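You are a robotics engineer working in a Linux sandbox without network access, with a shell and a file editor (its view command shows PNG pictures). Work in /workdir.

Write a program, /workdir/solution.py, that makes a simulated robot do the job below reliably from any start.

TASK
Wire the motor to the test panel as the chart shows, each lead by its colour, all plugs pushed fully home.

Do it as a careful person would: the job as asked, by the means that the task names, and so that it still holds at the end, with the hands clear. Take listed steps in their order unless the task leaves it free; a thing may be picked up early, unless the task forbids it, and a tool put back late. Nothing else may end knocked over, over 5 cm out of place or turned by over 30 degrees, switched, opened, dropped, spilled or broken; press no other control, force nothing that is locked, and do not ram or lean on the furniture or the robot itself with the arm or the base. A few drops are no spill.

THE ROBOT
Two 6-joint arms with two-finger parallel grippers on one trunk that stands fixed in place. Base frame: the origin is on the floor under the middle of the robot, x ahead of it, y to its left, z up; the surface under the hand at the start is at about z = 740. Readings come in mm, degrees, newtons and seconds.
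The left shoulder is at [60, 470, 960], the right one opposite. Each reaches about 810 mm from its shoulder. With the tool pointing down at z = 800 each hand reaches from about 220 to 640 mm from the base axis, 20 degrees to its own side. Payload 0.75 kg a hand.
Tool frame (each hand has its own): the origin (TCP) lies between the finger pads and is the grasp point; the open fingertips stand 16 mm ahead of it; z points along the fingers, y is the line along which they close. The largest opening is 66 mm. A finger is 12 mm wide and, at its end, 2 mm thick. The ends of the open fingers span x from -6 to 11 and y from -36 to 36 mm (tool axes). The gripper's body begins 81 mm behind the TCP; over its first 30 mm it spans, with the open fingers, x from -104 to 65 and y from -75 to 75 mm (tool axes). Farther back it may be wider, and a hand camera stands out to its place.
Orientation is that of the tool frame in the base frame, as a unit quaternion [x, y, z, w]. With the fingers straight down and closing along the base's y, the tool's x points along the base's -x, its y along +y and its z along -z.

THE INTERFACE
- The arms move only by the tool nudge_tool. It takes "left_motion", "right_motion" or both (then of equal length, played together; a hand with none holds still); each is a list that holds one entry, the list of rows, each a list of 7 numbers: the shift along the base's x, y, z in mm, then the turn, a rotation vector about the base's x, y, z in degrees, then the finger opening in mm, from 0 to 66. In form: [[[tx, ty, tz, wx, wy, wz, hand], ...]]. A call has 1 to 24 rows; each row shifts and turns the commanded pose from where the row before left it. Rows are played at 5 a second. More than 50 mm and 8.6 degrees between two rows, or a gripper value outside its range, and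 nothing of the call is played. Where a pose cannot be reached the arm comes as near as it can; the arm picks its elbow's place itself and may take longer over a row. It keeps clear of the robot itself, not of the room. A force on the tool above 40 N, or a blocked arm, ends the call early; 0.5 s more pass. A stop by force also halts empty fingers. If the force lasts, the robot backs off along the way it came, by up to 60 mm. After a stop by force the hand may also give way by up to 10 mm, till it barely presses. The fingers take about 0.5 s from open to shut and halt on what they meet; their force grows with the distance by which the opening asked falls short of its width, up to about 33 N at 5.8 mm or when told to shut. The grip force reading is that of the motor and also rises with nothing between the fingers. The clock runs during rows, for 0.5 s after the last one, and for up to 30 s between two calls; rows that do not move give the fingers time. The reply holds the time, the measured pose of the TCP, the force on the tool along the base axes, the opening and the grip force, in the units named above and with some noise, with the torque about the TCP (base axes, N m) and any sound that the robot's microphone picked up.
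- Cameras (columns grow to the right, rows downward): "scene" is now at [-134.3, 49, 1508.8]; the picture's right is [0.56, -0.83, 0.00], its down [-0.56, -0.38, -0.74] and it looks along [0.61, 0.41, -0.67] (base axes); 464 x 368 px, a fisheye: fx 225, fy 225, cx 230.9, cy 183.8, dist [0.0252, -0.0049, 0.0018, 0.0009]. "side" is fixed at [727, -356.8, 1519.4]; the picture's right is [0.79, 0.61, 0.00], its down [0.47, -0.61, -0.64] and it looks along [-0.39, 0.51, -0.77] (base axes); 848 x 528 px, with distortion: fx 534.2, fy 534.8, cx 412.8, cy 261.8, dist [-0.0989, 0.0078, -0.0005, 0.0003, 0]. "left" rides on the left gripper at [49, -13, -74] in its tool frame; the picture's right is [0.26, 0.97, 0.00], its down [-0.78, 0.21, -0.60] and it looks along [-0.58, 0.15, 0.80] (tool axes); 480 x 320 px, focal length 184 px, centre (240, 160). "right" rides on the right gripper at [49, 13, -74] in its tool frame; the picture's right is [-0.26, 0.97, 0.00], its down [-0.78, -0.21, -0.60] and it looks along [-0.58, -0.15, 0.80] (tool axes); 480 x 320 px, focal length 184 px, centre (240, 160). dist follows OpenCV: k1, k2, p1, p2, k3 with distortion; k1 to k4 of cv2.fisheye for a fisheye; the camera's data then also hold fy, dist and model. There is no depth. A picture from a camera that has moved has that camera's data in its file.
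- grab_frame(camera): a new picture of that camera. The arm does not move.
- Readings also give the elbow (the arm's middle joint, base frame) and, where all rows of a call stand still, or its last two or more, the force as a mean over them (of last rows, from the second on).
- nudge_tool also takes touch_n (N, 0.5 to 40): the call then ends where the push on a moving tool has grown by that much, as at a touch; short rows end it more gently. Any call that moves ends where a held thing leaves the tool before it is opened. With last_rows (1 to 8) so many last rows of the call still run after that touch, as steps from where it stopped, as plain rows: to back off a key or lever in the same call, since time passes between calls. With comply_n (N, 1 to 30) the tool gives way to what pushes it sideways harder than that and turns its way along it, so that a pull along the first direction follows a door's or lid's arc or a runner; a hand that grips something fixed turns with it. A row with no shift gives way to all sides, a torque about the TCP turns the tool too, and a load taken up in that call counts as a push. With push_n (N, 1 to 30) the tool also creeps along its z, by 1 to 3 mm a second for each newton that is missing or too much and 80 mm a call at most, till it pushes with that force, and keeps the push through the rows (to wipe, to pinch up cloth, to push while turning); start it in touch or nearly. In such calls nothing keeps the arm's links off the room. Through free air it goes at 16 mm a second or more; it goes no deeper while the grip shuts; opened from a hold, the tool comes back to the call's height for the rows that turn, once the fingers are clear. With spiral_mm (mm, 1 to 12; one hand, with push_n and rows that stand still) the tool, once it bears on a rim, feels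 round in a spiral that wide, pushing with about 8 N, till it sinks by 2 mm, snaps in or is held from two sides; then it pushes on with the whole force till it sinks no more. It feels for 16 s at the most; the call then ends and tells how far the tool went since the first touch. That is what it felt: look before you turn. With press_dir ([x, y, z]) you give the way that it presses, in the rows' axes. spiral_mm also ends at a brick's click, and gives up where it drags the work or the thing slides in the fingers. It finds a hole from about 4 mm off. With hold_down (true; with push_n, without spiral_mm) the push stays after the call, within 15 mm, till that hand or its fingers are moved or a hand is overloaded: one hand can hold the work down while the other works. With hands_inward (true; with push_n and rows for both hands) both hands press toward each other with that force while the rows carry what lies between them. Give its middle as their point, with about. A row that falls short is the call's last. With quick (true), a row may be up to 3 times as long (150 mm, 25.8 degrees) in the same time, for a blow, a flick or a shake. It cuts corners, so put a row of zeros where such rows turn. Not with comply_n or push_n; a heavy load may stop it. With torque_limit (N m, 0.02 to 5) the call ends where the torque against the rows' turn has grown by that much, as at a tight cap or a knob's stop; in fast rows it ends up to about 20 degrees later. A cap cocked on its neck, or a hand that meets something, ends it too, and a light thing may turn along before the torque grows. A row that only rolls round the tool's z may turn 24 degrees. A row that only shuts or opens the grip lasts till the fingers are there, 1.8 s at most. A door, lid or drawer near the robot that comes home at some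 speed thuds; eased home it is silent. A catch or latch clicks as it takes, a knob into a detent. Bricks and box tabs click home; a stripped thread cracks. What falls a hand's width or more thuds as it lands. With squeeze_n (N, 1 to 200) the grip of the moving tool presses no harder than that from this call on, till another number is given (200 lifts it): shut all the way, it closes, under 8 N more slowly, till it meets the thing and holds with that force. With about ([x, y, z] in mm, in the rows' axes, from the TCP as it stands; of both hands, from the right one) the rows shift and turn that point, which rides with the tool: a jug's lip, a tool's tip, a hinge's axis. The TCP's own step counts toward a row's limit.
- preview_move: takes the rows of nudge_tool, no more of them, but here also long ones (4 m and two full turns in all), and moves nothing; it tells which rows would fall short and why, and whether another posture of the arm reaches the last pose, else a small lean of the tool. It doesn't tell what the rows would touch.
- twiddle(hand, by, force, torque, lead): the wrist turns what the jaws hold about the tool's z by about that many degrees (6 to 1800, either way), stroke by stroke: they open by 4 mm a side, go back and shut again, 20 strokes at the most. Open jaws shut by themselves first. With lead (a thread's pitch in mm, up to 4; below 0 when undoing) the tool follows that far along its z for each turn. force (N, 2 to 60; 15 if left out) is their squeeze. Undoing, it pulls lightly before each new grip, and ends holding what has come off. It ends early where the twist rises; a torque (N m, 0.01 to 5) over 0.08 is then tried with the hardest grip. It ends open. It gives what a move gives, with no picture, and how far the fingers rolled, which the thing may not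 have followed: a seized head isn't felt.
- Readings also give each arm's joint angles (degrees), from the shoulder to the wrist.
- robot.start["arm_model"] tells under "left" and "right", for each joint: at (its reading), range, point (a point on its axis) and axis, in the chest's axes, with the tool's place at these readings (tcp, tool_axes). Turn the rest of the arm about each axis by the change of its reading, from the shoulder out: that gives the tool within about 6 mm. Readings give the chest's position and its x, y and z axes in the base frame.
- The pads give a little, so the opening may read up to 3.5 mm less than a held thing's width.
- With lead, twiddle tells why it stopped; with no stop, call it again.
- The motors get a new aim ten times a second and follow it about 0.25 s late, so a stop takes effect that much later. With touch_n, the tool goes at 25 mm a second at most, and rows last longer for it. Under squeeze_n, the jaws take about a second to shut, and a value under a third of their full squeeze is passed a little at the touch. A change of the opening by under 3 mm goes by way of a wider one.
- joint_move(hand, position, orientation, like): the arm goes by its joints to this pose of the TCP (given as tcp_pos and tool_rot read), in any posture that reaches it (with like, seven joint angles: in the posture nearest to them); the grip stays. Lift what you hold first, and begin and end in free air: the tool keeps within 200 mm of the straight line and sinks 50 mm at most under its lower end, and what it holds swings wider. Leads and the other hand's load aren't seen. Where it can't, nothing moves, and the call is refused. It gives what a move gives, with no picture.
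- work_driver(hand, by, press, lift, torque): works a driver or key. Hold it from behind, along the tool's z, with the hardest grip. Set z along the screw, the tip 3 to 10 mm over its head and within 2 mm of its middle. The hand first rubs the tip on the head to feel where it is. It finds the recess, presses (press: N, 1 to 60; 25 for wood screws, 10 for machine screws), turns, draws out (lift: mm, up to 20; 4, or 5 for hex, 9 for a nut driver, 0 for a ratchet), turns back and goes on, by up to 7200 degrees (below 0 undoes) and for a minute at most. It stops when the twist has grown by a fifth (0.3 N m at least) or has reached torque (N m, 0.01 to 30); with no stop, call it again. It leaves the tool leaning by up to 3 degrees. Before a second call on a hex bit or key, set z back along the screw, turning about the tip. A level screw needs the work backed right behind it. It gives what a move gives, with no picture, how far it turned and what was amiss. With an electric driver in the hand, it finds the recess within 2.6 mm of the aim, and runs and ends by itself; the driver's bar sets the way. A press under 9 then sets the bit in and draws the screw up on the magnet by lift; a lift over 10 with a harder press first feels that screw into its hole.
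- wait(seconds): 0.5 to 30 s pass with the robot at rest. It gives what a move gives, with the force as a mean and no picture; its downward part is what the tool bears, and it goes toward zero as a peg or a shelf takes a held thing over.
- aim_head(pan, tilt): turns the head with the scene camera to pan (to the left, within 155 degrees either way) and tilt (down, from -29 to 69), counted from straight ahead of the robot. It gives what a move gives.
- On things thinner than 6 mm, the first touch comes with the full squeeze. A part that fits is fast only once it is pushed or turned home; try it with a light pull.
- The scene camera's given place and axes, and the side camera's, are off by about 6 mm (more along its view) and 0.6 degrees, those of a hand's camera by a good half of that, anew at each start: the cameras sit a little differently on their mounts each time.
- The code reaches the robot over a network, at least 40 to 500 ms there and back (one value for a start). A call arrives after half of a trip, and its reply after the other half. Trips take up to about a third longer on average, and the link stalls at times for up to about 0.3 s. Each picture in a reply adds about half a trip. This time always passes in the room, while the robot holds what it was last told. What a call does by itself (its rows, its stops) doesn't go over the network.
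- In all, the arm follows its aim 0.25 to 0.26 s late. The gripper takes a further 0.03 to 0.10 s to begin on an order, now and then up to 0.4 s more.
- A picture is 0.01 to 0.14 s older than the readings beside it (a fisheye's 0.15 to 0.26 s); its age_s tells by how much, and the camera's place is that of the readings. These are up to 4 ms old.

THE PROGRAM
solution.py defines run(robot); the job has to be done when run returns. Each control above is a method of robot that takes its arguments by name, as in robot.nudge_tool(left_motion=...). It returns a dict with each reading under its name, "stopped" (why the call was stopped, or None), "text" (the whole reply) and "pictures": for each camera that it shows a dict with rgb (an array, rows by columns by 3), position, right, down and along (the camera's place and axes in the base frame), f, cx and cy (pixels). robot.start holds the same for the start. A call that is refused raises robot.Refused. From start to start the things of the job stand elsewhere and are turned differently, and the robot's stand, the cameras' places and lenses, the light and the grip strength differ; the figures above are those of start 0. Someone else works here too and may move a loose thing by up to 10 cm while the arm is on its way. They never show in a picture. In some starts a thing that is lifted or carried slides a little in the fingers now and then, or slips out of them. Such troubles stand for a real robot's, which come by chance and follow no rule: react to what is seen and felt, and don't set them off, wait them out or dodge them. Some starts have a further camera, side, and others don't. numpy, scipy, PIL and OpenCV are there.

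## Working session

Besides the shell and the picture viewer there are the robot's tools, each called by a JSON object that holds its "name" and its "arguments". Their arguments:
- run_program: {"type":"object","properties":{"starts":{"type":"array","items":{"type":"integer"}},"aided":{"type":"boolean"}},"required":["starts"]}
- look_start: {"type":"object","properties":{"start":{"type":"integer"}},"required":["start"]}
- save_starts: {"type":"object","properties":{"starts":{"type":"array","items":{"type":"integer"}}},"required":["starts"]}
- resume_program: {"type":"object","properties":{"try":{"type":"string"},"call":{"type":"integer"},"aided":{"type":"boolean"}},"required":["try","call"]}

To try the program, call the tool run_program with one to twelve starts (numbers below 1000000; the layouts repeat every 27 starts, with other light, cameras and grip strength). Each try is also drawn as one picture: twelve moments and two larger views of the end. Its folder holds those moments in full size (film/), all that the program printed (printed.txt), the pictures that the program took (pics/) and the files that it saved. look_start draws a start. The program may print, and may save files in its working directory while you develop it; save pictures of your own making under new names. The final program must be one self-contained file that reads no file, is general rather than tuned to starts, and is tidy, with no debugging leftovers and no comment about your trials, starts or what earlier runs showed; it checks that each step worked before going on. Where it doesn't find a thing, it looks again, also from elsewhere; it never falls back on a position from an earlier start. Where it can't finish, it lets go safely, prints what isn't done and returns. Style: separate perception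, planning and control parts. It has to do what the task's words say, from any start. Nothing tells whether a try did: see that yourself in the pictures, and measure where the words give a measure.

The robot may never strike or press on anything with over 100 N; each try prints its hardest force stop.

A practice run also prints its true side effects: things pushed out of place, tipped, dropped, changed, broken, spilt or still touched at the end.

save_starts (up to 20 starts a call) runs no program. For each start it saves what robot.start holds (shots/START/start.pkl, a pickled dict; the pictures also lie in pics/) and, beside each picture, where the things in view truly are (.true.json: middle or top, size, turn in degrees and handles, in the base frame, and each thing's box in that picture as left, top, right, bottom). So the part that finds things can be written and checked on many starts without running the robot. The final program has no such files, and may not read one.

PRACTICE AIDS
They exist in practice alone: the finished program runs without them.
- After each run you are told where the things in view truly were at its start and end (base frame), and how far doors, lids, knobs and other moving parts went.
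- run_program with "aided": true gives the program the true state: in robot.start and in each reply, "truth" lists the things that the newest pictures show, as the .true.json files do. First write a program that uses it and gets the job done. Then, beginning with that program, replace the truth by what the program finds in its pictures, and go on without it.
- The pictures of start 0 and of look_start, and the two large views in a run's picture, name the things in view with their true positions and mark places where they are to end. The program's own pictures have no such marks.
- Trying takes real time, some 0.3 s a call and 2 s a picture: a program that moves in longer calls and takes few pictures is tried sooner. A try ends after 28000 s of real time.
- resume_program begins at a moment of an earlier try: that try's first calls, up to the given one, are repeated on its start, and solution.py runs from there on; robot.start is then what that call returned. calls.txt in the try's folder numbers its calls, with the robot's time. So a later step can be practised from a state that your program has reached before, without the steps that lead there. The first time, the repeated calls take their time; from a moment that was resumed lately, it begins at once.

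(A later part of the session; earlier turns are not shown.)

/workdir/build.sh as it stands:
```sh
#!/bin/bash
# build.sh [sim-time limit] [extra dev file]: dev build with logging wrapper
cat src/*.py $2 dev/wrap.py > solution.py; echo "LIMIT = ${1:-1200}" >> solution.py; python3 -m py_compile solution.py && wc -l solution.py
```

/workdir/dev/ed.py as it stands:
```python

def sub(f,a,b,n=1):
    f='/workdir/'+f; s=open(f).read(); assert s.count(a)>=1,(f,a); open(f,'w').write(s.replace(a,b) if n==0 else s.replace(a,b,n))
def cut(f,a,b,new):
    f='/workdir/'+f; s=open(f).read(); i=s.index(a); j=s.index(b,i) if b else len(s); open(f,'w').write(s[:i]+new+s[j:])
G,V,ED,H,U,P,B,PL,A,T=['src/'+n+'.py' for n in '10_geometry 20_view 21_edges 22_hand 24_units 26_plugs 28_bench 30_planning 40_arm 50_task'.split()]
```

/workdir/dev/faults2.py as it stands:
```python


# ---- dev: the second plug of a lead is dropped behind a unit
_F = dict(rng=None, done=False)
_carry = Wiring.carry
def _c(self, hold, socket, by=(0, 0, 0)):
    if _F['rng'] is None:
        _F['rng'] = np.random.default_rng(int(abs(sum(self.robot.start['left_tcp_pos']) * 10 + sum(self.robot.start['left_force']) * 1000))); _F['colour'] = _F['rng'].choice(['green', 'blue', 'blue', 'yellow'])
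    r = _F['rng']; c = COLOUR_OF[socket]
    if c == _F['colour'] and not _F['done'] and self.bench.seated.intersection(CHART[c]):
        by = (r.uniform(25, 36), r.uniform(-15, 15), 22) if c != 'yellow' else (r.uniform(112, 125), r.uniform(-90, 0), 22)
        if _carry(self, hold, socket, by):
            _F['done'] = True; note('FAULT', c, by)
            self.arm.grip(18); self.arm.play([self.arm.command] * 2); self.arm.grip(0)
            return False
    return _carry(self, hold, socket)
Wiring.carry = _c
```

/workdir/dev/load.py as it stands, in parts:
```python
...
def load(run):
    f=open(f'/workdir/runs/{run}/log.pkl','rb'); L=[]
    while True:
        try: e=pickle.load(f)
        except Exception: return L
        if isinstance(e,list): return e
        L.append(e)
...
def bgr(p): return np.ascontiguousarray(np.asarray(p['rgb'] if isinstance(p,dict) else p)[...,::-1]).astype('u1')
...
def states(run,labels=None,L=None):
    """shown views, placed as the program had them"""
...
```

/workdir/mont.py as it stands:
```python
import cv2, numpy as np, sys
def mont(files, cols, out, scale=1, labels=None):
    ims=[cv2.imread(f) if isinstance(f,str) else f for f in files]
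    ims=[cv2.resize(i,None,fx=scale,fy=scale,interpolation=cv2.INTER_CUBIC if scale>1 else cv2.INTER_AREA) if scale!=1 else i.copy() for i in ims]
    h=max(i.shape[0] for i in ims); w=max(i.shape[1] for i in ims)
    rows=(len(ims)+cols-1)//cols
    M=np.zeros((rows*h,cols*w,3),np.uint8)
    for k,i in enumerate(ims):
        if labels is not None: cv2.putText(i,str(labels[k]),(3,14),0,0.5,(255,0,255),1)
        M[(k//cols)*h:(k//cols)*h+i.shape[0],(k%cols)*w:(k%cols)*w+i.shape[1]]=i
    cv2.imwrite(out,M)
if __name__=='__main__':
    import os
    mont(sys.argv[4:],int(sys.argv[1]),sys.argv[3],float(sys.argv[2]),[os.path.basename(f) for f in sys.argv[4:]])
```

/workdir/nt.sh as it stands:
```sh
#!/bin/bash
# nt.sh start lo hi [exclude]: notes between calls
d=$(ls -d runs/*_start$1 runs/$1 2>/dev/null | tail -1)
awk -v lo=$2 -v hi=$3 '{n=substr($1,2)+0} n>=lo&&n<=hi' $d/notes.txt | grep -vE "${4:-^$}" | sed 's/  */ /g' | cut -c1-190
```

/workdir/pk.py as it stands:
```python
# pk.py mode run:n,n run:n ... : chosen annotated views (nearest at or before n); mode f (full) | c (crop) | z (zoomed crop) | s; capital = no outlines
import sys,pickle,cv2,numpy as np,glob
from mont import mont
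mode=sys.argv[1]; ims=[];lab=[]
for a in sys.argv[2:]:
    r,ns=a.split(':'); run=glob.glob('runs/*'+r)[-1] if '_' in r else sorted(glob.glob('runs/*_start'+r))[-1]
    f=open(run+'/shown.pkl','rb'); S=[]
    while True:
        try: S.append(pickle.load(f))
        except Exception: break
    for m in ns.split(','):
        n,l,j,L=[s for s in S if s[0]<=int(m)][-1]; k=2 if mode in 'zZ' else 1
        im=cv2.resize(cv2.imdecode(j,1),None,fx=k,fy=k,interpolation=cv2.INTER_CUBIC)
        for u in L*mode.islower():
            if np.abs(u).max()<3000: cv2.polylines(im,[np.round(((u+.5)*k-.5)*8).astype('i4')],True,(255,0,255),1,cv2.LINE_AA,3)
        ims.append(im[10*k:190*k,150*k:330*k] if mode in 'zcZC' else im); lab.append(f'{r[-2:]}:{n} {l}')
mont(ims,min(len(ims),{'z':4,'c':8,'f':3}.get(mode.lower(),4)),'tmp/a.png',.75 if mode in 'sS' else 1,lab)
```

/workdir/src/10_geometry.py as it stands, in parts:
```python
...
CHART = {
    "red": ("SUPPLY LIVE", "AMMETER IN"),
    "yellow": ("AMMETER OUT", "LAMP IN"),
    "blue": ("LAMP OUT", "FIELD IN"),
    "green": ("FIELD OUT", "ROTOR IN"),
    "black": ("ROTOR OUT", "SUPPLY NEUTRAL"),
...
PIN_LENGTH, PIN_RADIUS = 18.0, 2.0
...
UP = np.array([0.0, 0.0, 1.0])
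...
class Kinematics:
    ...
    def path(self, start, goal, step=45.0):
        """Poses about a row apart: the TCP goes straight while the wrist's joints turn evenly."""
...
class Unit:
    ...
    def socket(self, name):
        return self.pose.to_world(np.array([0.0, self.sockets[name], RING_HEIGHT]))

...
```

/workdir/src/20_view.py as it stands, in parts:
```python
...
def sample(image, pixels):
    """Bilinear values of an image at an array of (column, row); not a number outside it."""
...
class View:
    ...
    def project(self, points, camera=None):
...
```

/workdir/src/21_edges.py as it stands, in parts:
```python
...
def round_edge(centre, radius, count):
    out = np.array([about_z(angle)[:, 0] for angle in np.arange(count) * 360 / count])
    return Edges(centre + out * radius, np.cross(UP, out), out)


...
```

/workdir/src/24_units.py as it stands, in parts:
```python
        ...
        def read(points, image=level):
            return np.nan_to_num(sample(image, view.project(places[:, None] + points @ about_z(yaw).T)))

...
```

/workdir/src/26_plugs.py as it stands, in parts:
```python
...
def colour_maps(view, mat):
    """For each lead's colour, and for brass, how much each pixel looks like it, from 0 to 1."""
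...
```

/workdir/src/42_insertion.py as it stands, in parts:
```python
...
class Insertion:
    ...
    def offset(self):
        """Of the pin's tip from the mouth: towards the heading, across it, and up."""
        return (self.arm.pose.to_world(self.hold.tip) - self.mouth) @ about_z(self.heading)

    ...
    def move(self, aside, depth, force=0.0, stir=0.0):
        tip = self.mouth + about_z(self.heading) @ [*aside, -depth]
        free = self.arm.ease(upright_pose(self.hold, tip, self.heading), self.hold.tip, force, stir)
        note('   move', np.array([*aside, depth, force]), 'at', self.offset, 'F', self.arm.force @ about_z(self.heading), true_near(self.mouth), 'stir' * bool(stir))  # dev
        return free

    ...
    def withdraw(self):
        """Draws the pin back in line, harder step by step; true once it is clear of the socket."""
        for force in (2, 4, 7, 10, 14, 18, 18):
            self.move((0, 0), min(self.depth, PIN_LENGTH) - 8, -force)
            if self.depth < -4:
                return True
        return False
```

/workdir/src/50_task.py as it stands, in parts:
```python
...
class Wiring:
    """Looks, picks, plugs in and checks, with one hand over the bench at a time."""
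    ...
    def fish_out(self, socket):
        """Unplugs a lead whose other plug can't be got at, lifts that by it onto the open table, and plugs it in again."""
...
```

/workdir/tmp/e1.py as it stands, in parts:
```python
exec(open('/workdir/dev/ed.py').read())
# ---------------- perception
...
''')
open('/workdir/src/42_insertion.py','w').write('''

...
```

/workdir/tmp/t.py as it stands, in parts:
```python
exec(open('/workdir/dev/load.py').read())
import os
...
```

```bash
cd /workdir && cat > tmp/e.py <<'EOF'
exec(open('/workdir/dev/ed.py').read())
cut('src/42_insertion.py','        for force in (2, 4, 7, 10, 14, 18, 18):',None,'''        bias = np.zeros(2)
        for step in range(14):
            bias = np.clip(bias - 0.5 * self.offset[:2], -4, 4)
            self.move(bias, min(self.depth, PIN_LENGTH) - 8 - step / 2, -min(2 + 2.5 * step, 20))
            if self.depth < -4:
                return True
        return False
''')
EOF
python3 tmp/e.py
cp dev/faults2.py dev/faults3.py; cat >> dev/faults3.py <<'EOF'
_locate = Wiring.locate
def _l(self, colour, sockets):
    if _F['done'] is True:
        _F['done'] = 2; self.fish_out(*self.bench.seated.intersection(CHART[colour]))
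    return _locate(self, colour, sockets)
Wiring.locate = _l
EOF
./build.sh 650 dev/faults3.py && python3 dev/smoke.py 012_start1 100 | tail -3; grep -B12 -m1 PRESS runs/019_start2702/notes.txt | grep standing; grep -A22 -m1 PRESS runs/019_start2702/notes.txt | grep -v 'arrive\|fit' | sed 's/  */ /g';  grep -B16 -m1 PRESS runs/019_start2703/notes.txt | grep standing; grep -A22 -m1 PRESS runs/019_start2703/notes.txt | grep -v 'arrive\|fit' | sed 's/  */ /g'
```

```text
2108 solution.py
Not done: no yellow plug is in AMMETER OUT; no black plug is in SUPPLY NEUTRAL; no yellow plug is in LAMP IN; no blue plug is in LAMP OUT; no black plug is in ROTOR OUT; no green plug is in ROTOR IN; no green plug is in FIELD OUT; no blue plug is in FIELD IN.
PRESS AMMET@105 REGRIP @113 wall 29 cpu 30
[467 772s]    standing SUPPLY NEUTRAL rise -1.8 tilt 9 sc 0.63 true [460. 175. 795.] 0
[467 772s]    standing SUPPLY LIVE rise -2.0 tilt 4 sc 0.52 true [460. 225. 795.] 0
[469 775s]    standing LAMP OUT rise 1.8 tilt 4 sc 0.67 true [460.   0. 795.] 0
[469 775s]    standing LAMP IN rise 7.9 tilt 7 sc 0.71 true [460.  50. 799.] 0
[471 780s]    standing ROTOR OUT rise -1.8 tilt 8 sc 0.70 true [ 468. -103.  795.] 0
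[471 780s]    standing ROTOR IN rise -1.8 tilt 9 sc 0.70 true [ 460. -147.  795.] 0
[473 782s]    standing FIELD IN rise -1.9 tilt 6 sc 0.67 true [ 443. -239.  795.] 0
[473 782s]    standing FIELD OUT rise -1.8 tilt 7 sc 0.65 true [ 451. -196.  795.] 0
[473 782s] PRESS LAMP IN
[477 794s] standing LAMP IN rise 3.6 tilt 0 sc 0.63 true [460. 50. 799.] 0
[479 800s] move [ 0. 0. 14.4 0. ] at [ 1.6 -2.1 -16.1] F [ 6.5 -4.1 2.9] true [460. 50. 799.] 0 
[480 801s] move [-0.8 1.1 14.4 0. ] at [ 1. -1.6 -16.2] F [ 5.5 -5.5 3.1] true [460. 50. 799.] 0 
[481 802s] REGRIP 11.0 [ -1. 0. -14.6] true [460. 50. 798.] 1
[483 805s] regripped 10.8 [30.3 -0. 33.1] true [460. 50. 798.] 1
[484 807s] move [-0. 0. 16.9 3. ] at [ 0. -0.2 -14.7] F [-1.4 1.2 7.8] true [460. 50. 798.] 1 
[485 808s] move [-0. 0.1 17.2 7.7] at [ 0.2 -0.5 -17.4] F [-2.7 1. 8.8] true [460. 50. 795.] 1 
[486 810s] move [-0.1 0.3 19.9 8.7] at [ 0.1 -0.5 -17.9] F [ 3.2 -2.9 15.3] true [460. 50. 795.] 0 
[487 811s] move [-0.1 0.5 20.4 13.7] at [ -0. -0.4 -17.9] F [-0.5 -0.6 18.1] true [460. 50. 795.] 0 
[488 813s] move [-0.1 0.6 20.4 18. ] at [ -0.1 -0.5 -18. ] F [ 2. -1. 24.5] true [460. 50. 795.] 0 
[489 814s] move [-1.6 0.8 20.5 18. ] at [ -0.1 -0.5 -18. ] F [ 3.6 -1.5 24.3] true [460. 50. 795.] 0 
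[490 815s] move [ 1.4 1. 20.5 18. ] at [ -0.1 -0.3 -18. ] F [-4.5 3.2 23.9] true [460. 50. 795.] 0 
[491 816s] move [ 0. -0.4 20.5 18. ] at [ -0.1 -0.6 -18. ] F [-3.7 3.3 22.5] true [460. 50. 795.] 0 
[492 817s] move [ 0. 2.8 20.5 18. ] at [ -0.1 -0.6 -18. ] F [-1. -2.7 23.5] true [460. 50. 795.] 0 
[478 766s]    standing AMMETER OUT rise -1.8 tilt 8 sc 0.69 true [610. 305. 795.] 0
[478 766s]    standing AMMETER IN rise 0.3 tilt 1 sc 0.76 true [610. 255. 795.] 0
[480 769s]    standing SUPPLY NEUTRAL rise -1.8 tilt 7 sc 0.62 true [610.  75. 795.] 0
[480 769s]    standing SUPPLY LIVE rise -1.9 tilt 7 sc 0.63 true [610. 125. 795.] 0
[482 772s]    standing LAMP IN rise 0.4 tilt 2 sc 0.68 true [610. -50. 795.] 0
[482 772s]    standing LAMP OUT rise 1.6 tilt 2 sc 0.54 true [ 610. -100.  795.] 0
[484 774s]    standing ROTOR IN rise -0.2 tilt 4 sc 0.47 true [ 617. -258.  795.] 0
[484 774s]    standing ROTOR OUT rise 3.6 tilt 2 sc 0.45 true [ 631. -217.  795.] 0
[488 785s]    standing FIELD IN rise -1.9 tilt 6 sc 0.65 true [ 586. -347.  795.] 1
[488 785s]    standing FIELD OUT rise -1.9 tilt 7 sc 0.60 true [ 600. -306.  795.] 0
[488 785s] PRESS ROTOR OUT
[492 794s] standing ROTOR OUT rise -1.9 tilt 4 sc 0.52 true [ 631. -217. 795.] 0
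[494 799s] move [ 0. 0. 16. 0.] at [ 2. 0.4 -16.1] F [7.7 7.9 3.6] true [ 631. -217. 795.] 0 
[495 800s] move [-1. -0.2 16. 0. ] at [ 1.2 0. -16.1] F [3.8 3.6 2. ] true [ 631. -217. 795.] 0 
[496 802s] REGRIP 11.2 [ 1.1 -0.3 -16. ] true [ 631. -217. 795.] 1
[498 804s] regripped 10.4 [28.5 -0.9 35.7] true [ 630. -217. 795.] 1
[499 806s] move [-0. 0. 18.5 3. ] at [ -0.2 -0. -15.9] F [-1. -1.4 5.8] true [ 630. -217. 795.] 1 
[500 808s] move [ 0.1 0. 18.4 6.3] at [ -0.2 0.1 -15.9] F [-0.5 3.4 9.9] true [ 630. -217. 795.] 1 
[501 809s] move [ 0.2 -0.1 18.4 10.4] at [ -0.3 0.2 -16. ] F [-0.4 2.2 14. ] true [ 630. -217. 795.] 1 
[502 810s] move [ 0.3 -0.1 18.5 14.5] at [ -0.3 0.5 -15.9] F [-4.3 -4.7 17.7] true [ 630. -217. 795.] 2 
[503 812s] move [ 0.4 -0.3 18.4 18. ] at [ -0.2 0.8 -15.9] F [-9.2 -9.9 22.3] true [ 630. -217. 795.] 2 
[504 812s] move [-1. -0.6 18.4 18. ] at [ -0.2 0.8 -16. ] F [-4.5 -4.5 22. ] true [ 630. -217. 795.] 2 
[505 814s] move [ 2. -0.9 18.5 18. ] at [ -0.2 0.8 -15.9] F [-7.5 -4.4 24.2] true [ 630. -217. 795.] 2 
[506 814s] move [ 0.6 -2.7 18.4 18. ] at [ -0.1 0.9 -15.8] F [-2. 4.3 19.9] true [ 630. -217. 795.] 2 
[507 815s] move [ 0.6 -0.1 18.3 18. ] at [ -0. 0.9 -16.1] F [-6.6 -8. 22.1] true [ 630. -217. 795.] 2 
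```

```bash
cd /workdir && n=$(grep 'PUSHED.*LAMP IN' runs/019_start2702/notes.txt | sed 's/\[\([0-9]*\).*/\1/'); ./nt.sh 019_start2702 $((n-24)) $((n+2)) 'arrive|trim|feel' | cut -c1-150
```

```text
[346 563s] down [-1.6 -1.6 -1.2] F [-1.4 6.3 17.9]
[348 565s] shut 10.8 F [-0.1 -1.6 -0.7] middle [ 2.9 0.2 13.9]
[350 567s] hold w 10.8 tip [27.5 0.5 35.7] slant 48.9->49.8 along -0.1 across 0.3 sc 0.69 true [215. 402. 781.] tilt 92 err [-0.9 0.6 1.1]
[350 567s] insert LAMP IN -199.82008734222418
[355 579s] fit panel True 106/176 [ 0.3 0.5 -0.5 0.1 -0.2 0.1] [0.4]
[355 579s] hold w 10.8 tip [28.6 0.4 34.3] slant 49.8->51.7 along -0.1 across -1.7 sc 0.51 true [459. 51. 824.] tilt 1 err [ 0.8 2.9 -1.2]
[355 579s] miss [ 2. -1.3 10.8] tilt 1.8
[356 581s] move [ 0.8 0. -4. 0. ] at [ 0.3 -0. 5.4] F [-1.9 0.4 2.3] true [460. 50. 819.] 3 
[357 582s] move [1. 0. 3. 0.] at [ 1. 0.4 -1.7] F [-1.1 2.1 1.6] true [459. 49. 812.] 3 
[358 584s] move [ 0.9 -0.2 7. 1. ] at [ 0.5 0.3 -2.7] F [ 5.2 -3.1 8.6] true [460. 50. 811.] 2 
[359 587s] move [ 1. -0.3 7. 2. ] at [ 1.8 -1.1 -9.2] F [-1.6 0.8 3. ] true [459. 51. 804.] 2 stir
[360 588s] move [-0.7 0.4 11.7 3.7] at [ 0.9 -0.7 -11.8] F [ 8.8 -6. 9.2] true [459. 50. 802.] 2 
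[361 590s] move [-1.1 0.7 14.3 8.7] at [ -0.1 -0.5 -15.7] F [ 7.8 -3.7 12.7] true [460. 50. 798.] 0 
[362 592s] move [-1. 0.9 18.2 13.4] at [ -0.4 -0.4 -17.2] F [ 3. -1.9 16.4] true [460. 50. 797.] 1 
[363 593s] move [-0.9 1.1 19.7 16. ] at [ -0.6 -0.3 -17.1] F [ 0.4 -1.4 18.2] true [460. 50. 797.] 1 
[364 594s] move [-2.1 1.2 19.6 16. ] at [ -0.5 -0.6 -17.3] F [ 2.4 -3.6 19.5] true [460. 50. 797.] 1 
[365 596s] ! None snap []
[365 596s] move [ 1.1 1.4 19.8 16. ] at [ 0.2 -0.3 -18. ] F [-5.3 1.7 19.8] true [460. 50. 796.] 1 
[366 597s] move [-0.4 1.4 20. 17. ] at [ 0.8 -0.4 -18.4] F [ 2.3 -0.8 19.9] true [460. 50. 797.] 1 
[369 601s] PUSHED left yellow LAMP IN True
[370 601s] fit panel True 115/181 [ 0.9 0.5 -0.8 0.1 -0. 0.1] [0.7 0.3]
[370 601s] standing LAMP IN rise 3.5 tilt 1 sc 0.76 true [460. 50. 799.] 0
[370 601s] HOME yellow LAMP IN
```

{"name": "run_program", "arguments": {"starts": [2703,2704,2705,2706], "aided": true}}

```text
start 2703: the program ran to its end; ended at 725 s after 448 calls; force stops 0; side effects: none; picture: runs/020_start2703/film.png
truly, at the start (base frame, mm): red test lead middle [494.0, 240.0, 743.0]; red plug middle [459.0, 327.0, 746.0], turned -173.0 degrees; red plug middle [503.0, 333.0, 746.0], turned 13.0 degrees; yellow test lead middle [311.0, 111.0, 728.0]; yellow plug middle [356.0, 238.0, 746.0], turned -33.0 degrees; yellow plug middle [393.0, 214.0, 746.0], turned -33.0 degrees; blue test lead middle [428.0, -38.0, 743.0]; blue plug middle [457.0, 85.0, 746.0], turned -28.0 degrees; blue plug middle [494.0, 59.0, 746.0], turned -17.0 degrees; green test lead middle [468.0, -266.0, 743.0]; green plug middle [471.0, -349.0, 746.0], turned 19.0 degrees; green plug middle [513.0, -336.0, 746.0], turned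 -163.0 degrees; black test lead middle [395.0, -92.0, 743.0]; black plug middle [385.0, -224.0, 746.0], turned -165.0 degrees; black plug middle [431.0, -218.0, 746.0], turned 176.0 degrees; rewound motor middle [651.0, -297.0, 785.0], turned -109.0 degrees
truly, at the end (base frame, mm): red test lead middle [634.0, 184.0, 870.0]; red plug middle [610.0, 255.0, 795.0], turned -54.0 degrees; red plug middle [610.0, 125.0, 795.0], turned 174.0 degrees; yellow test lead middle [518.0, 45.0, 785.0]; yellow plug middle [610.0, -50.0, 795.0], turned -139.0 degrees; yellow plug middle [371.0, 188.0, 746.0], turned -132.0 degrees; blue test lead middle [591.0, -211.0, 804.0]; blue plug middle [610.0, -100.0, 795.0], turned -14.0 degrees; blue plug middle [586.0, -347.0, 795.0], turned -169.0 degrees; green test lead middle [618.0, -204.0, 806.0]; green plug middle [582.0, -249.0, 748.0], turned -179.0 degrees; green plug middle [616.0, -259.0, 795.0], turned -82.0 degrees; black test lead middle [561.0, -146.0, 776.0]; black plug middle [631.0, -217.0, 795.0], turned 150.0 degrees; black plug middle [434.0, -98.0, 746.0], turned -43.0 degrees; green work sock middle [553.0, -601.0, 743.0], its own corners (two of the hem, then the upper outer ends) [[369.0, -548.0, 746.0], [550.0, -690.0, 742.0], [755.0, -597.0, 744.0], [719.0, -526.0, 747.0]], the middle of its top edge [526.0, -587.0, 743.0], 100% lying open
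Not done: no yellow plug is in AMMETER OUT; no black plug is in SUPPLY NEUTRAL; no green plug is in FIELD OUT.
FAULT green@146 FAILED green@151 FISH FIELD@151 REGRIP @158 FAILED blue@310 FAILED yello@370 FAILED black@432 wall 900 cpu 74

start 2704: the program ran to its end; ended at 723 s after 416 calls; force stops 1, the hardest at 40 N; side effects: none; picture: runs/020_start2704/film.png
truly, at the start (base frame, mm): red test lead middle [412.0, 193.0, 743.0]; red plug middle [409.0, 286.0, 746.0], turned 167.0 degrees; red plug middle [452.0, 277.0, 746.0], turned -9.0 degrees; yellow test lead middle [300.0, 77.0, 742.0]; yellow plug middle [339.0, 209.0, 746.0], turned -26.0 degrees; yellow plug middle [379.0, 189.0, 746.0], turned -26.0 degrees; blue test lead middle [409.0, -70.0, 744.0]; blue plug middle [431.0, 51.0, 746.0], turned 159.0 degrees; blue plug middle [472.0, 35.0, 746.0], turned 164.0 degrees; green test lead middle [484.0, -168.0, 743.0]; green plug middle [447.0, -242.0, 746.0], turned -10.0 degrees; green plug middle [490.0, -250.0, 746.0], turned 169.0 degrees; black test lead middle [406.0, -127.0, 742.0]; black plug middle [327.0, -233.0, 746.0], turned 151.0 degrees; black plug middle [366.0, -253.0, 746.0], turned 140.0 degrees; rewound motor middle [598.0, -248.0, 785.0], turned -84.0 degrees
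truly, at the end (base frame, mm): red test lead middle [585.0, 185.0, 860.0]; red plug middle [560.0, 255.0, 795.0], turned -10.0 degrees; red plug middle [560.0, 125.0, 795.0], turned -120.0 degrees; yellow test lead middle [503.0, -48.0, 774.0]; yellow plug middle [560.0, -50.0, 795.0], turned -39.0 degrees; yellow plug middle [431.0, 125.0, 746.0], turned -158.0 degrees; blue test lead middle [531.0, -210.0, 802.0]; blue plug middle [560.0, -321.0, 795.0], turned 99.0 degrees; blue plug middle [560.0, -100.0, 795.0], turned 156.0 degrees; green test lead middle [577.0, -275.0, 840.0]; green plug middle [556.0, -277.0, 795.0], turned -172.0 degrees; green plug middle [551.0, -227.0, 795.0], turned -155.0 degrees; black test lead middle [501.0, -146.0, 769.0]; black plug middle [546.0, -184.0, 795.0], turned -175.0 degrees; black plug middle [381.0, -249.0, 746.0], turned -50.0 degrees; green work sock middle [503.0, -601.0, 743.0], its own corners (two of the hem, then the upper outer ends) [[319.0, -548.0, 746.0], [500.0, -690.0, 742.0], [705.0, -597.0, 744.0], [669.0, -526.0, 747.0]], the middle of its top edge [476.0, -587.0, 743.0], 100% lying open
Not done: no yellow plug is in AMMETER OUT; no black plug is in SUPPLY NEUTRAL.
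FAULT blue@247 FAILED blue@252 FISH LAMP @252 REGRIP @259 FAILED blue@309 PRESS LAMP @399 REGRIP @406 wall 798 cpu 56

start 2705: the program ran to its end; ended at 699 s after 453 calls; force stops 1, the hardest at 40 N; side effects: none; picture: runs/020_start2705/film.png
truly, at the start (base frame, mm): red test lead middle [407.0, 271.0, 743.0]; red plug middle [378.0, 359.0, 746.0], turned 7.0 degrees; red plug middle [422.0, 363.0, 746.0], turned 6.0 degrees; yellow test lead middle [326.0, 195.0, 742.0]; yellow plug middle [226.0, 289.0, 746.0], turned -143.0 degrees; yellow plug middle [261.0, 316.0, 746.0], turned 38.0 degrees; blue test lead middle [270.0, -133.0, 742.0]; blue plug middle [269.0, -10.0, 746.0], turned 170.0 degrees; blue plug middle [313.0, -18.0, 746.0], turned 167.0 degrees; green test lead middle [344.0, -250.0, 743.0]; green plug middle [349.0, -333.0, 746.0], turned 20.0 degrees; green plug middle [391.0, -318.0, 746.0], turned -161.0 degrees; black test lead middle [218.0, -20.0, 742.0]; black plug middle [210.0, -152.0, 746.0], turned -175.0 degrees; black plug middle [253.0, -147.0, 746.0], turned -151.0 degrees; rewound motor middle [519.0, -201.0, 785.0], turned -91.0 degrees
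truly, at the end (base frame, mm): red test lead middle [497.0, 238.0, 853.0]; red plug middle [460.0, 305.0, 795.0], turned 5.0 degrees; red plug middle [460.0, 175.0, 795.0], turned 135.0 degrees; yellow test lead middle [400.0, 95.0, 773.0]; yellow plug middle [460.0, 0.0, 795.0], turned -12.0 degrees; yellow plug middle [302.0, 284.0, 746.0], turned -145.0 degrees; blue test lead middle [474.0, -139.0, 835.0]; blue plug middle [460.0, -50.0, 795.0], turned -19.0 degrees; blue plug middle [473.0, -269.0, 795.0], turned -53.0 degrees; green test lead middle [477.0, -201.0, 867.0]; green plug middle [473.0, -225.0, 795.0], turned -164.0 degrees; green plug middle [474.0, -175.0, 795.0], turned -10.0 degrees; black test lead middle [475.0, -19.0, 838.0]; black plug middle [475.0, -131.0, 795.0], turned 134.0 degrees; black plug middle [460.0, 125.0, 795.0], turned -139.0 degrees; green work sock middle [403.0, -551.0, 743.0], its own corners (two of the hem, then the upper outer ends) [[219.0, -498.0, 746.0], [400.0, -640.0, 742.0], [605.0, -547.0, 744.0], [569.0, -476.0, 747.0]], the middle of its top edge [376.0, -536.0, 743.0], 100% lying open
Not done: no yellow plug is in AMMETER OUT.
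FAULT green@151 FAILED green@156 FISH FIELD@156 REGRIP @163 FAILED green@210 wall 833 cpu 78

start 2706: the program ran to its end; ended at 714 s after 442 calls; force stops 0; side effects: none; picture: runs/020_start2706/film.png
truly, at the start (base frame, mm): red test lead middle [426.0, 290.0, 743.0]; red plug middle [422.0, 383.0, 746.0], turned 167.0 degrees; red plug middle [465.0, 375.0, 746.0], turned -2.0 degrees; yellow test lead middle [386.0, 332.0, 742.0]; yellow plug middle [364.0, 451.0, 746.0], turned -154.0 degrees; yellow plug middle [403.0, 470.0, 746.0], turned 27.0 degrees; blue test lead middle [319.0, 0.0, 742.0]; blue plug middle [345.0, 120.0, 746.0], turned 157.0 degrees; blue plug middle [386.0, 103.0, 746.0], turned 154.0 degrees; green test lead middle [472.0, -76.0, 743.0]; green plug middle [429.0, -147.0, 746.0], turned -16.0 degrees; green plug middle [471.0, -159.0, 746.0], turned 163.0 degrees; black test lead middle [422.0, 66.0, 742.0]; black plug middle [372.0, -56.0, 746.0], turned 167.0 degrees; black plug middle [415.0, -66.0, 746.0], turned -12.0 degrees; rewound motor middle [620.0, -115.0, 785.0], turned -76.0 degrees
truly, at the end (base frame, mm): red test lead middle [553.0, 322.0, 814.0]; red plug middle [560.0, 275.0, 795.0], turned 4.0 degrees; red plug middle [560.0, 405.0, 795.0], turned -164.0 degrees; yellow test lead middle [520.0, 164.0, 769.0]; yellow plug middle [560.0, 100.0, 795.0], turned -13.0 degrees; yellow plug middle [465.0, 338.0, 746.0], turned -130.0 degrees; blue test lead middle [567.0, -88.0, 817.0]; blue plug middle [560.0, 50.0, 795.0], turned -17.0 degrees; blue plug middle [592.0, -193.0, 795.0], turned -152.0 degrees; green test lead middle [608.0, -117.0, 844.0]; green plug middle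 [570.0, -102.0, 795.0], turned -140.0 degrees; green plug middle [582.0, -150.0, 795.0], turned -105.0 degrees; black test lead middle [522.0, 16.0, 779.0]; black plug middle [560.0, -59.0, 795.0], turned 163.0 degrees; black plug middle [414.0, -75.0, 746.0], turned -52.0 degrees; green work sock middle [503.0, -451.0, 743.0], its own corners (two of the hem, then the upper outer ends) [[319.0, -398.0, 746.0], [500.0, -540.0, 742.0], [705.0, -447.0, 744.0], [669.0, -376.0, 747.0]], the middle of its top edge [477.0, -436.0, 743.0], 100% lying open
Not done: no yellow plug is in AMMETER OUT; no black plug is in SUPPLY NEUTRAL.
FAILED red@81 FAILED blue@274 FAULT blue@296 FAILED blue@301 FISH LAMP @301 REGRIP @309 FAILED blue@367 wall 855 cpu 63
```

```bash
cd /workdir && for a in "2703 158 200" "2704 259 290" "2705 163 190" "2706 309 340"; do set -- $a; echo == $1; ./nt.sh 020_start$1 $2 $3 'arrive|trim|feel|fit |miss|pick|insert|regripped' | sed 's/true \[ */T[/; s/\[[0-9]* [0-9]*s\]//' | cut -c1-110 | head -22; done
```

```text
== 2703
 REGRIP 10.9 [ -1.1 -0.3 -16.6] T[600. -306. 795.] 1
 move [ 0. -0. 8. -2.] at [ 1.5 0.3 -15.8] F [-12.7 -8.5 -14.6] T[600. -306. 795.] 2 
 move [-0.8 -0.1 7.3 -4.5] at [ 1.7 0.1 -15.4] F [ -5.2 -5.9 -13.7] T[600. -306. 796.] 2 
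 move [-1.6 -0.2 6.4 -7. ] at [ 1.5 0.1 -14.5] F [ -1.2 -2. -13.7] T[600. -306. 797.] 2 
 move [-2.4 -0.2 5. -9.5] at [ 1.5 -0.1 -13.4] F [ 5.2 -0.9 -13.5] T[600. -305. 798.] 1 
 move [ -3.1 -0.2 3.4 -12. ] at [ 0.8 -0.4 -12.8] F [ 5. 0.9 -14.3] T[600. -305. 799.] 1 
 ! None pop []
 move [ -3.5 0. 2.3 -14.5] at [-11.9 -4.2 17.8] F [ 0.5 -0.8 -4.8] T[611. -306. 829.] 3 
 hold w 10.7 tip [29.9 -0.9 36.5] slant 49.7->45.0 along 2.3 across 2.1 sc 0.41 T[423. -327. 878.] tilt 3 err 
 put down (array([ 429.7, -340. , 747.6]), np.float64(-7.815845957879513))
 green [ 422.1 -392.1 746. ] hd -90 dip -0 sc 0.67 bu 0.00 room 20 20 T[416. -393. 746.] tilt 90 err [ 6.1 -4.
 green [ 450.6 -337.7 746. ] hd 19 dip -0 sc 0.66 bu 0.00 room 20 20 T[448. -331. 748.] tilt 98 err [ 7.4 -5.1
 PICK green ROTOR IN ('right', 'body', 50, -12, 0, (6, 6)) 4.0 [ 450.6 -337.7 746. ]
 green [ 450.8 -338.3 746. ] hd 20 dip -0 sc 0.64 bu 0.00 room 20 20 T[448. -331. 748.] tilt 98 err [ 7.5 -5.6
 green [ 450.2 -338. 747.8] hd 20 dip -8 sc 0.73 bu 0.00 room 20 20 T[448. -331. 748.] tilt 98 err [ 6.9 -5.3 
 down [-0.6 -0.9 -0.7] F [-16.3 -3.8 18.4]
 shut 10.4 F [-1.1 0.8 -0.5] middle [ 2.8 0.5 12.6]
 hold w 10.4 tip [30.5 0.1 31.5] slant 58.0->57.2 along 0.6 across 1.4 sc 0.67 T[443. -326. 779.] tilt 96 err 
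 hold w 10.4 tip [30.5 0.2 31.6] slant 57.2->59.0 along -0.0 across 0.0 sc 0.37 T[616. -258. 824.] tilt 1 err 
== 2704
 REGRIP 10.9 [ 0.5 0.5 -17.7] T[560. -100. 795.] 1
 move [ 0. 0. 8. -2.] at [ 1.5 0.1 -16.4] F [-8.5 -6.5 -9.9] T[559. -100. 795.] 2 
 move [-0.7 -0.1 7.9 -4.5] at [ 1.7 0.1 -16.3] F [ -4.9 -5. -12.6] T[559. -100. 795.] 2 
 move [-1.6 -0.1 7.3 -7. ] at [ 1.6 -0.1 -15.9] F [ -1.4 -2. -12.6] T[559. -100. 796.] 2 
 move [-2.4 -0.1 6.4 -9.5] at [ -1.5 -0.9 -10.3] F [ 2.9 0.2 -10.4] T[561. -100. 801.] 3 
 move [ -1.6 0.4 0.3 -12. ] at [-1.9 -0.5 -9.8] F [ -6.8 -9.1 -15.4] T[561. -100. 802.] 3 
 move [ -0.7 0.6 -0.7 -14.5] at [-1.9 -0.3 -9.2] F [ -8.3 -10.3 -14.7] T[561. -100. 802.] 4 
 move [ 0.3 0.8 -1.8 -17. ] at [-2.3 -0.4 -8.7] F [ -7.2 -8.4 -16.6] T[562. -100. 803.] 4 
 move [ 1.4 0.9 -2.8 -19.5] at [-2.3 -0.3 -8.2] F [ -9.4 -8.8 -19. ] T[562. -99. 804.] 4 
 move [ 2.6 1.1 -3.8 -20. ] at [-2.4 -0.4 -7.8] F [-13. -13.7 -18.4] T[562. -100. 804.] 4 
 move [ 3.7 1.3 -4.7 -20. ] at [-2.3 0.2 -6.9] F [-2.4 -1.6 0.6] T[562. -100. 804.] 4 
 move [ 4. 1.2 -6.1 -20. ] at [-2.3 0.3 -6.8] F [-5.8 -4.1 -0.7] T[562. -100. 804.] 4 
 move [ 4. 1. -6.7 -20. ] at [-2.2 0.4 -6.8] F [-7. -4.5 -1.4] T[562. -100. 804.] 4 
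 move [ 4. 0.8 -7.2 -20. ] at [-2.2 0.4 -6.8] F [-4.6 -2.1 -1.4] T[562. -100. 804.] 4 
 move [ 4. 0.7 -7.7 -20. ] at [-2. 0.4 -6.8] F [-5.2 -2.6 -1.1] T[562. -100. 804.] 4 
 blue none [(array([ 580., -366., 747.]), 84), (array([ 561., -100., 804.]), 3)]
 blue none [(array([ 580., -366., 747.]), 84), (array([ 561., -100., 804.]), 3)]
 blue [ 591.5 -359.1 746. ] hd -156 dip -0 sc 0.53 bu 0.00 room 20 20 T[580. -366. 747.] tilt 84 err [ 7. 4.8 
 PICK blue FIELD IN ('right', 'body', 140, -12, 12, (6, 6)) 3.5 [ 591.5 -359.1 746. ]
 blue [ 593.2 -359.1 747.1] hd -154 dip 10 sc 0.63 bu 0.00 room 8 20 T[580. -366. 747.] tilt 84 err [ 8.8 4.7 
 ! stopped in row 6 (right hand): the force on the tool passed its limit at 40 N (the readings are from after 
 blue [ 605.3 -361.5 746.9] hd -149 dip 8 sc 0.64 bu 0.00 room 20 20 T[593. -368. 747.] tilt 85 err [ 8. 4. -0
== 2705
 REGRIP 10.8 [ -0.3 -0.4 -16. ] T[473. -225. 798.] 1
 move [-0. -0. 7.3 -2. ] at [ 2.3 -0.2 -13.6] F [ -9.9 -6. -14.1] T[472. -225. 800.] 3 
 move [-1.1 0.1 5.1 -4.5] at [ 2. -0.8 -8.6] F [ 3.1 -0.1 -8.1] T[472. -225. 805.] 3 
 ! None pop []
 move [-2.1 0.5 -0.4 -7. ] at [-5.4 -3.9 9.1] F [ 0.4 0.3 -4.3] T[489. -214. 793.] 77 
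 hold w 10.4 tip [29.1 0.4 34.5] slant 49.8->48.9 along 0.5 across 0.6 sc 0.57 T[287. -255. 878.] tilt 6 err [
 hold w 10.4 tip [30.5 0.5 32.6] slant 48.9->52.5 along -0.2 across -2.4 sc 0.63 T[473. -226. 824.] tilt 1 err
 move [ 0.8 0. -4. 0. ] at [ 1. -1. 4.3] F [-1.6 1.2 1.8] T[473. -224. 818.] 4 
 move [0.7 0.4 3. 0. ] at [ 0.7 0.5 -1.3] F [4.3 1.9 7. ] T[473. -226. 812.] 5 
 move [0.8 0.2 7. 1. ] at [ 0.5 -0.5 -1.9] F [ 7.8 3.7 12.2] T[473. -225. 812.] 5 
 move [0.9 0.4 7. 2. ] at [ 0.8 -1.1 -7.4] F [2.8 1.6 4.9] T[473. -225. 806.] 2 stir
 move [-0.3 0.4 11.4 5. ] at [ 0.7 -0.8 -12. ] F [0.5 0.3 7.9] T[473. -225. 802.] 2 
 move [-0.6 0.8 14.5 8.5] at [ 0.6 -0.6 -15.5] F [-0.6 -0.3 9. ] T[473. -225. 798.] 2 
 ! None snap []
 move [-0.8 1. 18. 9.6] at [ 0.5 -0.5 -18.5] F [ 2.4 -1.2 15. ] T[473. -225. 795.] 2 
 move [-0.8 1. 20.5 11. ] at [ -0.2 -0.5 -18.6] F [ 4.9 1.9 16.7] T[473. -225. 795.] 1 
 PUSHED right green FIELD OUT True
 standing FIELD OUT rise -1.9 tilt 5 sc 0.69 T[473. -225. 795.] 1
 green [ 419.7 -239.7 746. ] hd -138 dip -0 sc 0.59 bu 0.00 room 20 20 T[403. -239. 748.] tilt 97 err [13. -4.
 PICK green ROTOR IN ('right', 'body', 105, 0, 0, (6, 6)) 5.5 [ 419.7 -239.7 746. ]
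== 2706
 REGRIP 10.8 [ 1.5 -0.3 -17.2] T[560. 50. 795.] 0
 move [ 0. 0. 8. -2.] at [ 1.4 -0.5 -16. ] F [-13.8 16.3 -9.6] T[559. 50. 795.] 2 
 move [-0.7 0.3 7.5 -4.5] at [ 1.6 -0.5 -15.8] F [ -4.5 2.6 -13.7] T[559. 50. 795.] 2 
 move [-1.5 0.5 6.8 -7. ] at [-1.5 0.1 -9.1] F [ 5. -4.1 -7.4] T[561. 50. 802.] 3 
 move [-0.7 0.5 -0.4 -9.5] at [-2. -0. -7.8] F [-11.4 15.7 -11.9] T[562. 50. 803.] 4 
 move [ 0.3 0.5 -2.2 -12. ] at [-2. 0. -7.2] F [-11.6 14.2 -13.8] T[562. 50. 803.] 4 
 move [ 1.3 0.5 -3.3 -14.5] at [-1.6 0.1 -5.7] F [-14.4 17.6 -14.9] T[561. 50. 804.] 3 
 move [ 2.1 0.5 -5.3 -17. ] at [-1.8 0.1 -5.2] F [-15.8 20.6 -15.8] T[561. 50. 805.] 3 
 move [ 3. 0.4 -6.3 -19.5] at [-1.9 0. -4.1] F [-13.3 15.7 -17.2] T[561. 50. 806.] 3 
 ! stopped in row 2 (left hand): the arm was blocked; the commanded pose is now the measured one pop []
 move [ 4. 0.4 -7.9 -20. ] at [-1.6 0.2 -3.1] F [ 4. -5.3 -0.5] T[561. 50. 807.] 3 
 move [ 4. 0.3 -9.4 -20. ] at [-8.2 15. 49.2] F [-5.7 8.3 -4.6] T[566. 37. 860.] 3 
 hold w 10.5 tip [31. -0.3 34.9] slant 49.8->54.0 along 2.5 across -1.7 sc 0.68 T[380. 97. 877.] tilt 6 err [-
 hold w 10.5 tip [31.4 -0.2 34.8] slant 54.0->55.8 along 0.2 across -0.3 sc 0.67 T[559. 50. 825.] tilt 1 err [
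 move [ 0.8 0. -4. 0. ] at [ 0.6 -2.1 3.2] F [-0.3 1. 2.1] T[558. 52. 817.] 3 
 move [0.9 0.8 3. 0. ] at [ 0.7 0. -3.4] F [ 5.5 -8. 2.8] T[559. 50. 810.] 3 
 move [0.9 0.8 7. 1. ] at [ 0.2 0.1 -4.4] F [ 2.5 -2.4 4.8] T[559. 50. 809.] 3 
 move [-0.1 -0. 8.4 4.9] at [ 0.2 -0.2 -10.4] F [ 1.6 -1.3 6.1] T[559. 50. 803.] 2 
 move [-0.2 0. 12.9 6.2] at [ -0.1 -0. -12.2] F [ 0.4 -1. 8. ] T[559. 50. 801.] 2 
 move [-0.1 0. 14.7 8.1] at [ 0.1 -0.2 -13.8] F [ 2.6 -5. 11.8] T[559. 50. 800.] 2 
 ! None snap []
 move [-0.2 0.1 16.3 11.9] at [ 0.1 -0.3 -17.2] F [-5. 5.3 11.9] T[559. 50. 796.] 2 
```

```bash
cd /workdir && python3 pk.py F 019_start2702:355,370,469,477; cat dev/t46.py
```

```text
# rise seen in the final inspection
import re,glob,sys,numpy as np
R=[]
for d in sorted(sum([glob.glob(f'/workdir/runs/{a}_start*') for a in sys.argv[1:]],[])):
    L=open(d+'/notes.txt').readlines()
    for i,l in enumerate(L):
        m=re.search(r'\[(\d+) .*standing ([A-Z ]+) rise (\S+) tilt (\S+) sc (\S+)(.*)',l)
        if m:
            first=any('PUSHED' in x for x in L[i-2:i]); r,sc=float(m[3]),float(m[5]); dbt=r+40*max(0,.42-sc)
            R.append((first,dbt,sc))
            if dbt>1.7: print(d[14:],m[1],'first' if first else 'insp',m[2],r,m[4],sc,re.sub(' +',' ',m[6]))
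R=np.array(R)
for f in (1,0): print(f,(R[:,0]==f).sum(),np.percentile(R[R[:,0]==f,1],[0,10,50,90,97,100]).round(1),np.percentile(R[R[:,0]==f,2],[0,3,10,50]).round(2))
```

View /workdir/tmp/a.png

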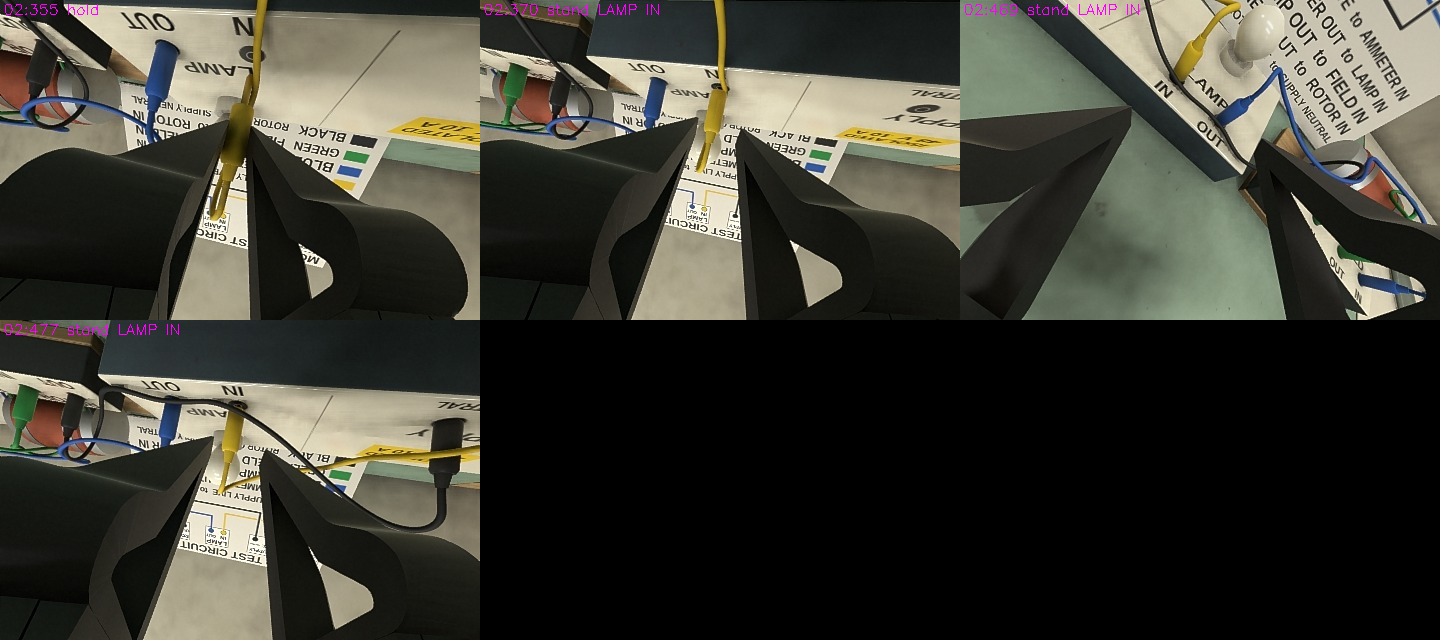

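```bash
cd /workdir && cat > dev/t52.py <<'EOF'
# leads on the ring of the socket at line-up
exec(open('/workdir/dev/load.py').read())
import os,re
out=[]; ims=[]
for d in sorted(sum([glob.glob(f'/workdir/runs/{a}_start*') for a in sys.argv[1:]],[])):
    run=os.path.basename(d); N=open(d+'/notes.txt').read()
    ST=[(int(m[1]),m[2],float(m[3]),m[4]) for m in re.finditer(r'\[(\d+) .*standing ([A-Z ]+) rise (\S+) tilt \S+ sc \S+(.*)',N)]
    for v in states(run,['hold']):
        b=v.bench; p=v.plugs[0]; s=min(b.free_sockets,key=lambda n:np.linalg.norm(b.socket(n)-p.tip))
        if np.linalg.norm(b.socket(s)+UP*11-p.tip)>8: continue
        C=colour_maps(v,v.mat); m=b.socket(s)+UP*1.5
        ring=lambda r: round_edge(m,r,24).points
        sh={c:np.nan_to_num(sample(C[c],v.project(ring(9 if c=='black' else 6.5)))) for c in CHART}
        sh={c:(x>.6).mean() for c,x in sh.items()}
        nx=[t for t in ST if t[0]>v.n and t[1]==s][:1]
        col=max((c for c in CHART if c!='black'),key=sh.get)
        out.append((run,v.n,s,col,sh[col],sh['black'],nx[0][2] if nx else np.nan))
        if sh[col]>0 or sh['black']>.12 or nx and nx[0][2]>2:
            print(run[:3],run[9:],v.n,s,col,'%.2f bl %.2f'%(sh[col],sh['black']),nx and (nx[0][0],nx[0][2],nx[0][3][-8:]))
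            u=v.project(m[None])[0].astype(int); im=cv2.copyMakeBorder(bgr(v.rgb),60,60,60,60,0)[u[1]+20:u[1]+100,u[0]+20:u[0]+100]
            im=cv2.resize(im,None,fx=2,fy=2,interpolation=cv2.INTER_CUBIC); cv2.putText(im,'%s %d %.2f %.2f'%(run[-2:],v.n,sh[col],sh['black']),(2,12),0,.4,(255,0,255)); ims.append(im)
print(len(out),np.nanpercentile([o[-1] for o in out],[0,10,50,90,97,99,100]))
while len(ims)%8: ims.append(ims[0]*0)
cv2.imwrite('/workdir/tmp/a.png',np.vstack([np.hstack(ims[i:i+8]) for i in range(0,min(len(ims),40),8)]))
EOF
python3 dev/t52.py 016 017 018 019 020 | tail -50
```

```text
018 2711 175 FIELD OUT red 0.00 bl 0.21 (227, -1.3, ' 795.] 1')
018 2711 177 ROTOR IN red 0.00 bl 0.21 (189, -1.9, ' 795.] 1')
018 2711 210 FIELD OUT red 0.00 bl 0.17 (227, -1.3, ' 795.] 1')
018 2711 212 FIELD OUT red 0.00 bl 0.25 (227, -1.3, ' 795.] 1')
018 2711 248 ROTOR OUT red 0.00 bl 0.21 (262, -0.8, ' 795.] 1')
018 2711 319 FIELD IN red 0.00 bl 0.25 (330, -0.2, ' 795.] 1')
018 2712 123 ROTOR IN red 0.00 bl 0.25 (136, -0.5, ' 795.] 1')
018 2712 159 FIELD OUT red 0.00 bl 0.12 (171, -1.9, ' 795.] 0')
018 2713 174 FIELD OUT red 0.00 bl 0.21 (187, -0.9, ' 795.] 1')
018 2714 52 SUPPLY LIVE red 0.00 bl 0.12 (67, -0.3, ' 795.] 0')
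018 2714 259 FIELD OUT red 0.00 bl 0.21 (271, -1.9, ' 795.] 1')
018 2714 510 AMMETER OUT red 0.00 bl 0.17 (523, 3.7, ' 795.] 0')
018 2714 512 AMMETER OUT red 0.00 bl 0.12 (523, 3.7, ' 795.] 0')
018 2715 136 ROTOR IN red 0.00 bl 0.25 (222, -0.4, ' 795.] 0')
018 2715 146 ROTOR IN red 0.00 bl 0.29 (222, -0.4, ' 795.] 0')
018 2715 211 ROTOR IN red 0.00 bl 0.25 (222, -0.4, ' 795.] 0')
018 2716 75 AMMETER IN red 0.33 bl 0.00 (87, -0.3, ' 795.] 1')
018 2716 151 SUPPLY LIVE yellow 0.29 bl 0.08 (164, 0.1, ' 795.] 1')
018 2716 190 FIELD OUT red 0.00 bl 0.17 (203, -0.5, ' 795.] 1')
018 2716 192 FIELD OUT red 0.00 bl 0.17 (203, -0.5, ' 795.] 1')
018 2716 258 ROTOR IN red 0.00 bl 0.17 (270, -0.5, ' 795.] 1')
018 2716 518 AMMETER OUT red 0.00 bl 0.00 (534, 2.2, ' 795.] 1')
019 2702 193 FIELD OUT red 0.00 bl 0.21 (206, -1.9, ' 795.] 0')
019 2702 355 LAMP IN yellow 0.21 bl 0.00 (370, 3.5, ' 799.] 0')
019 2704 113 ROTOR IN red 0.00 bl 0.25 (125, -0.4, ' 795.] 1')
019 2704 147 FIELD OUT red 0.00 bl 0.17 (158, -1.9, ' 795.] 0')
019 2704 179 ROTOR OUT red 0.00 bl 0.17 (190, -1.9, ' 795.] 0')
019 2704 297 FIELD IN red 0.00 bl 0.29 (308, -0.5, ' 795.] 0')
019 2705 117 FIELD OUT green 0.25 bl 0.21 (133, -1.9, ' 795.] 1')
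019 2705 119 FIELD OUT red 0.00 bl 0.12 (133, -1.9, ' 795.] 1')
019 2705 121 FIELD OUT red 0.04 bl 0.21 (133, -1.9, ' 795.] 1')
019 2705 204 ROTOR IN red 0.00 bl 0.12 (217, -1.9, ' 795.] 0')
019 2705 240 ROTOR OUT red 0.00 bl 0.21 (256, -0.4, ' 795.] 1')
019 2705 242 ROTOR OUT red 0.00 bl 0.29 (256, -0.4, ' 795.] 1')
019 2706 143 ROTOR IN red 0.00 bl 0.29 (155, -0.8, ' 795.] 1')
019 2706 179 FIELD OUT red 0.00 bl 0.12 (190, -1.9, ' 795.] 0')
019 2707 169 FIELD OUT red 0.00 bl 0.17 (180, -1.9, ' 795.] 0')
019 2707 270 FIELD IN red 0.00 bl 0.17 (282, -0.2, ' 795.] 0')
020 2703 200 ROTOR IN red 0.00 bl 0.17 (219, -0.2, ' 795.] 1')
020 2704 115 ROTOR IN red 0.00 bl 0.25 (127, -0.8, ' 795.] 1')
020 2704 149 FIELD OUT red 0.00 bl 0.17 (161, -1.9, ' 795.] 1')
020 2704 331 FIELD IN red 0.00 bl 0.21 (343, -0.1, ' 795.] 1')
020 2705 117 FIELD OUT green 0.12 bl 0.08 (131, 2.6, ' 798.] 0')
020 2705 175 FIELD OUT red 0.00 bl 0.12 (187, -1.9, ' 795.] 1')
020 2705 231 ROTOR IN red 0.00 bl 0.21 (242, -0.8, ' 795.] 0')
020 2705 264 ROTOR OUT red 0.00 bl 0.17 (279, -0.2, ' 795.] 1')
020 2705 337 FIELD IN red 0.00 bl 0.12 (349, -0.5, ' 795.] 1')
020 2706 135 ROTOR IN red 0.00 bl 0.25 (148, -0.6, ' 795.] 1')
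020 2706 169 FIELD OUT red 0.00 bl 0.21 (180, -0.5, ' 795.] 0')
406 [-2.   -1.9  -0.5   0.7   2.14  3.48  3.8 ]
```

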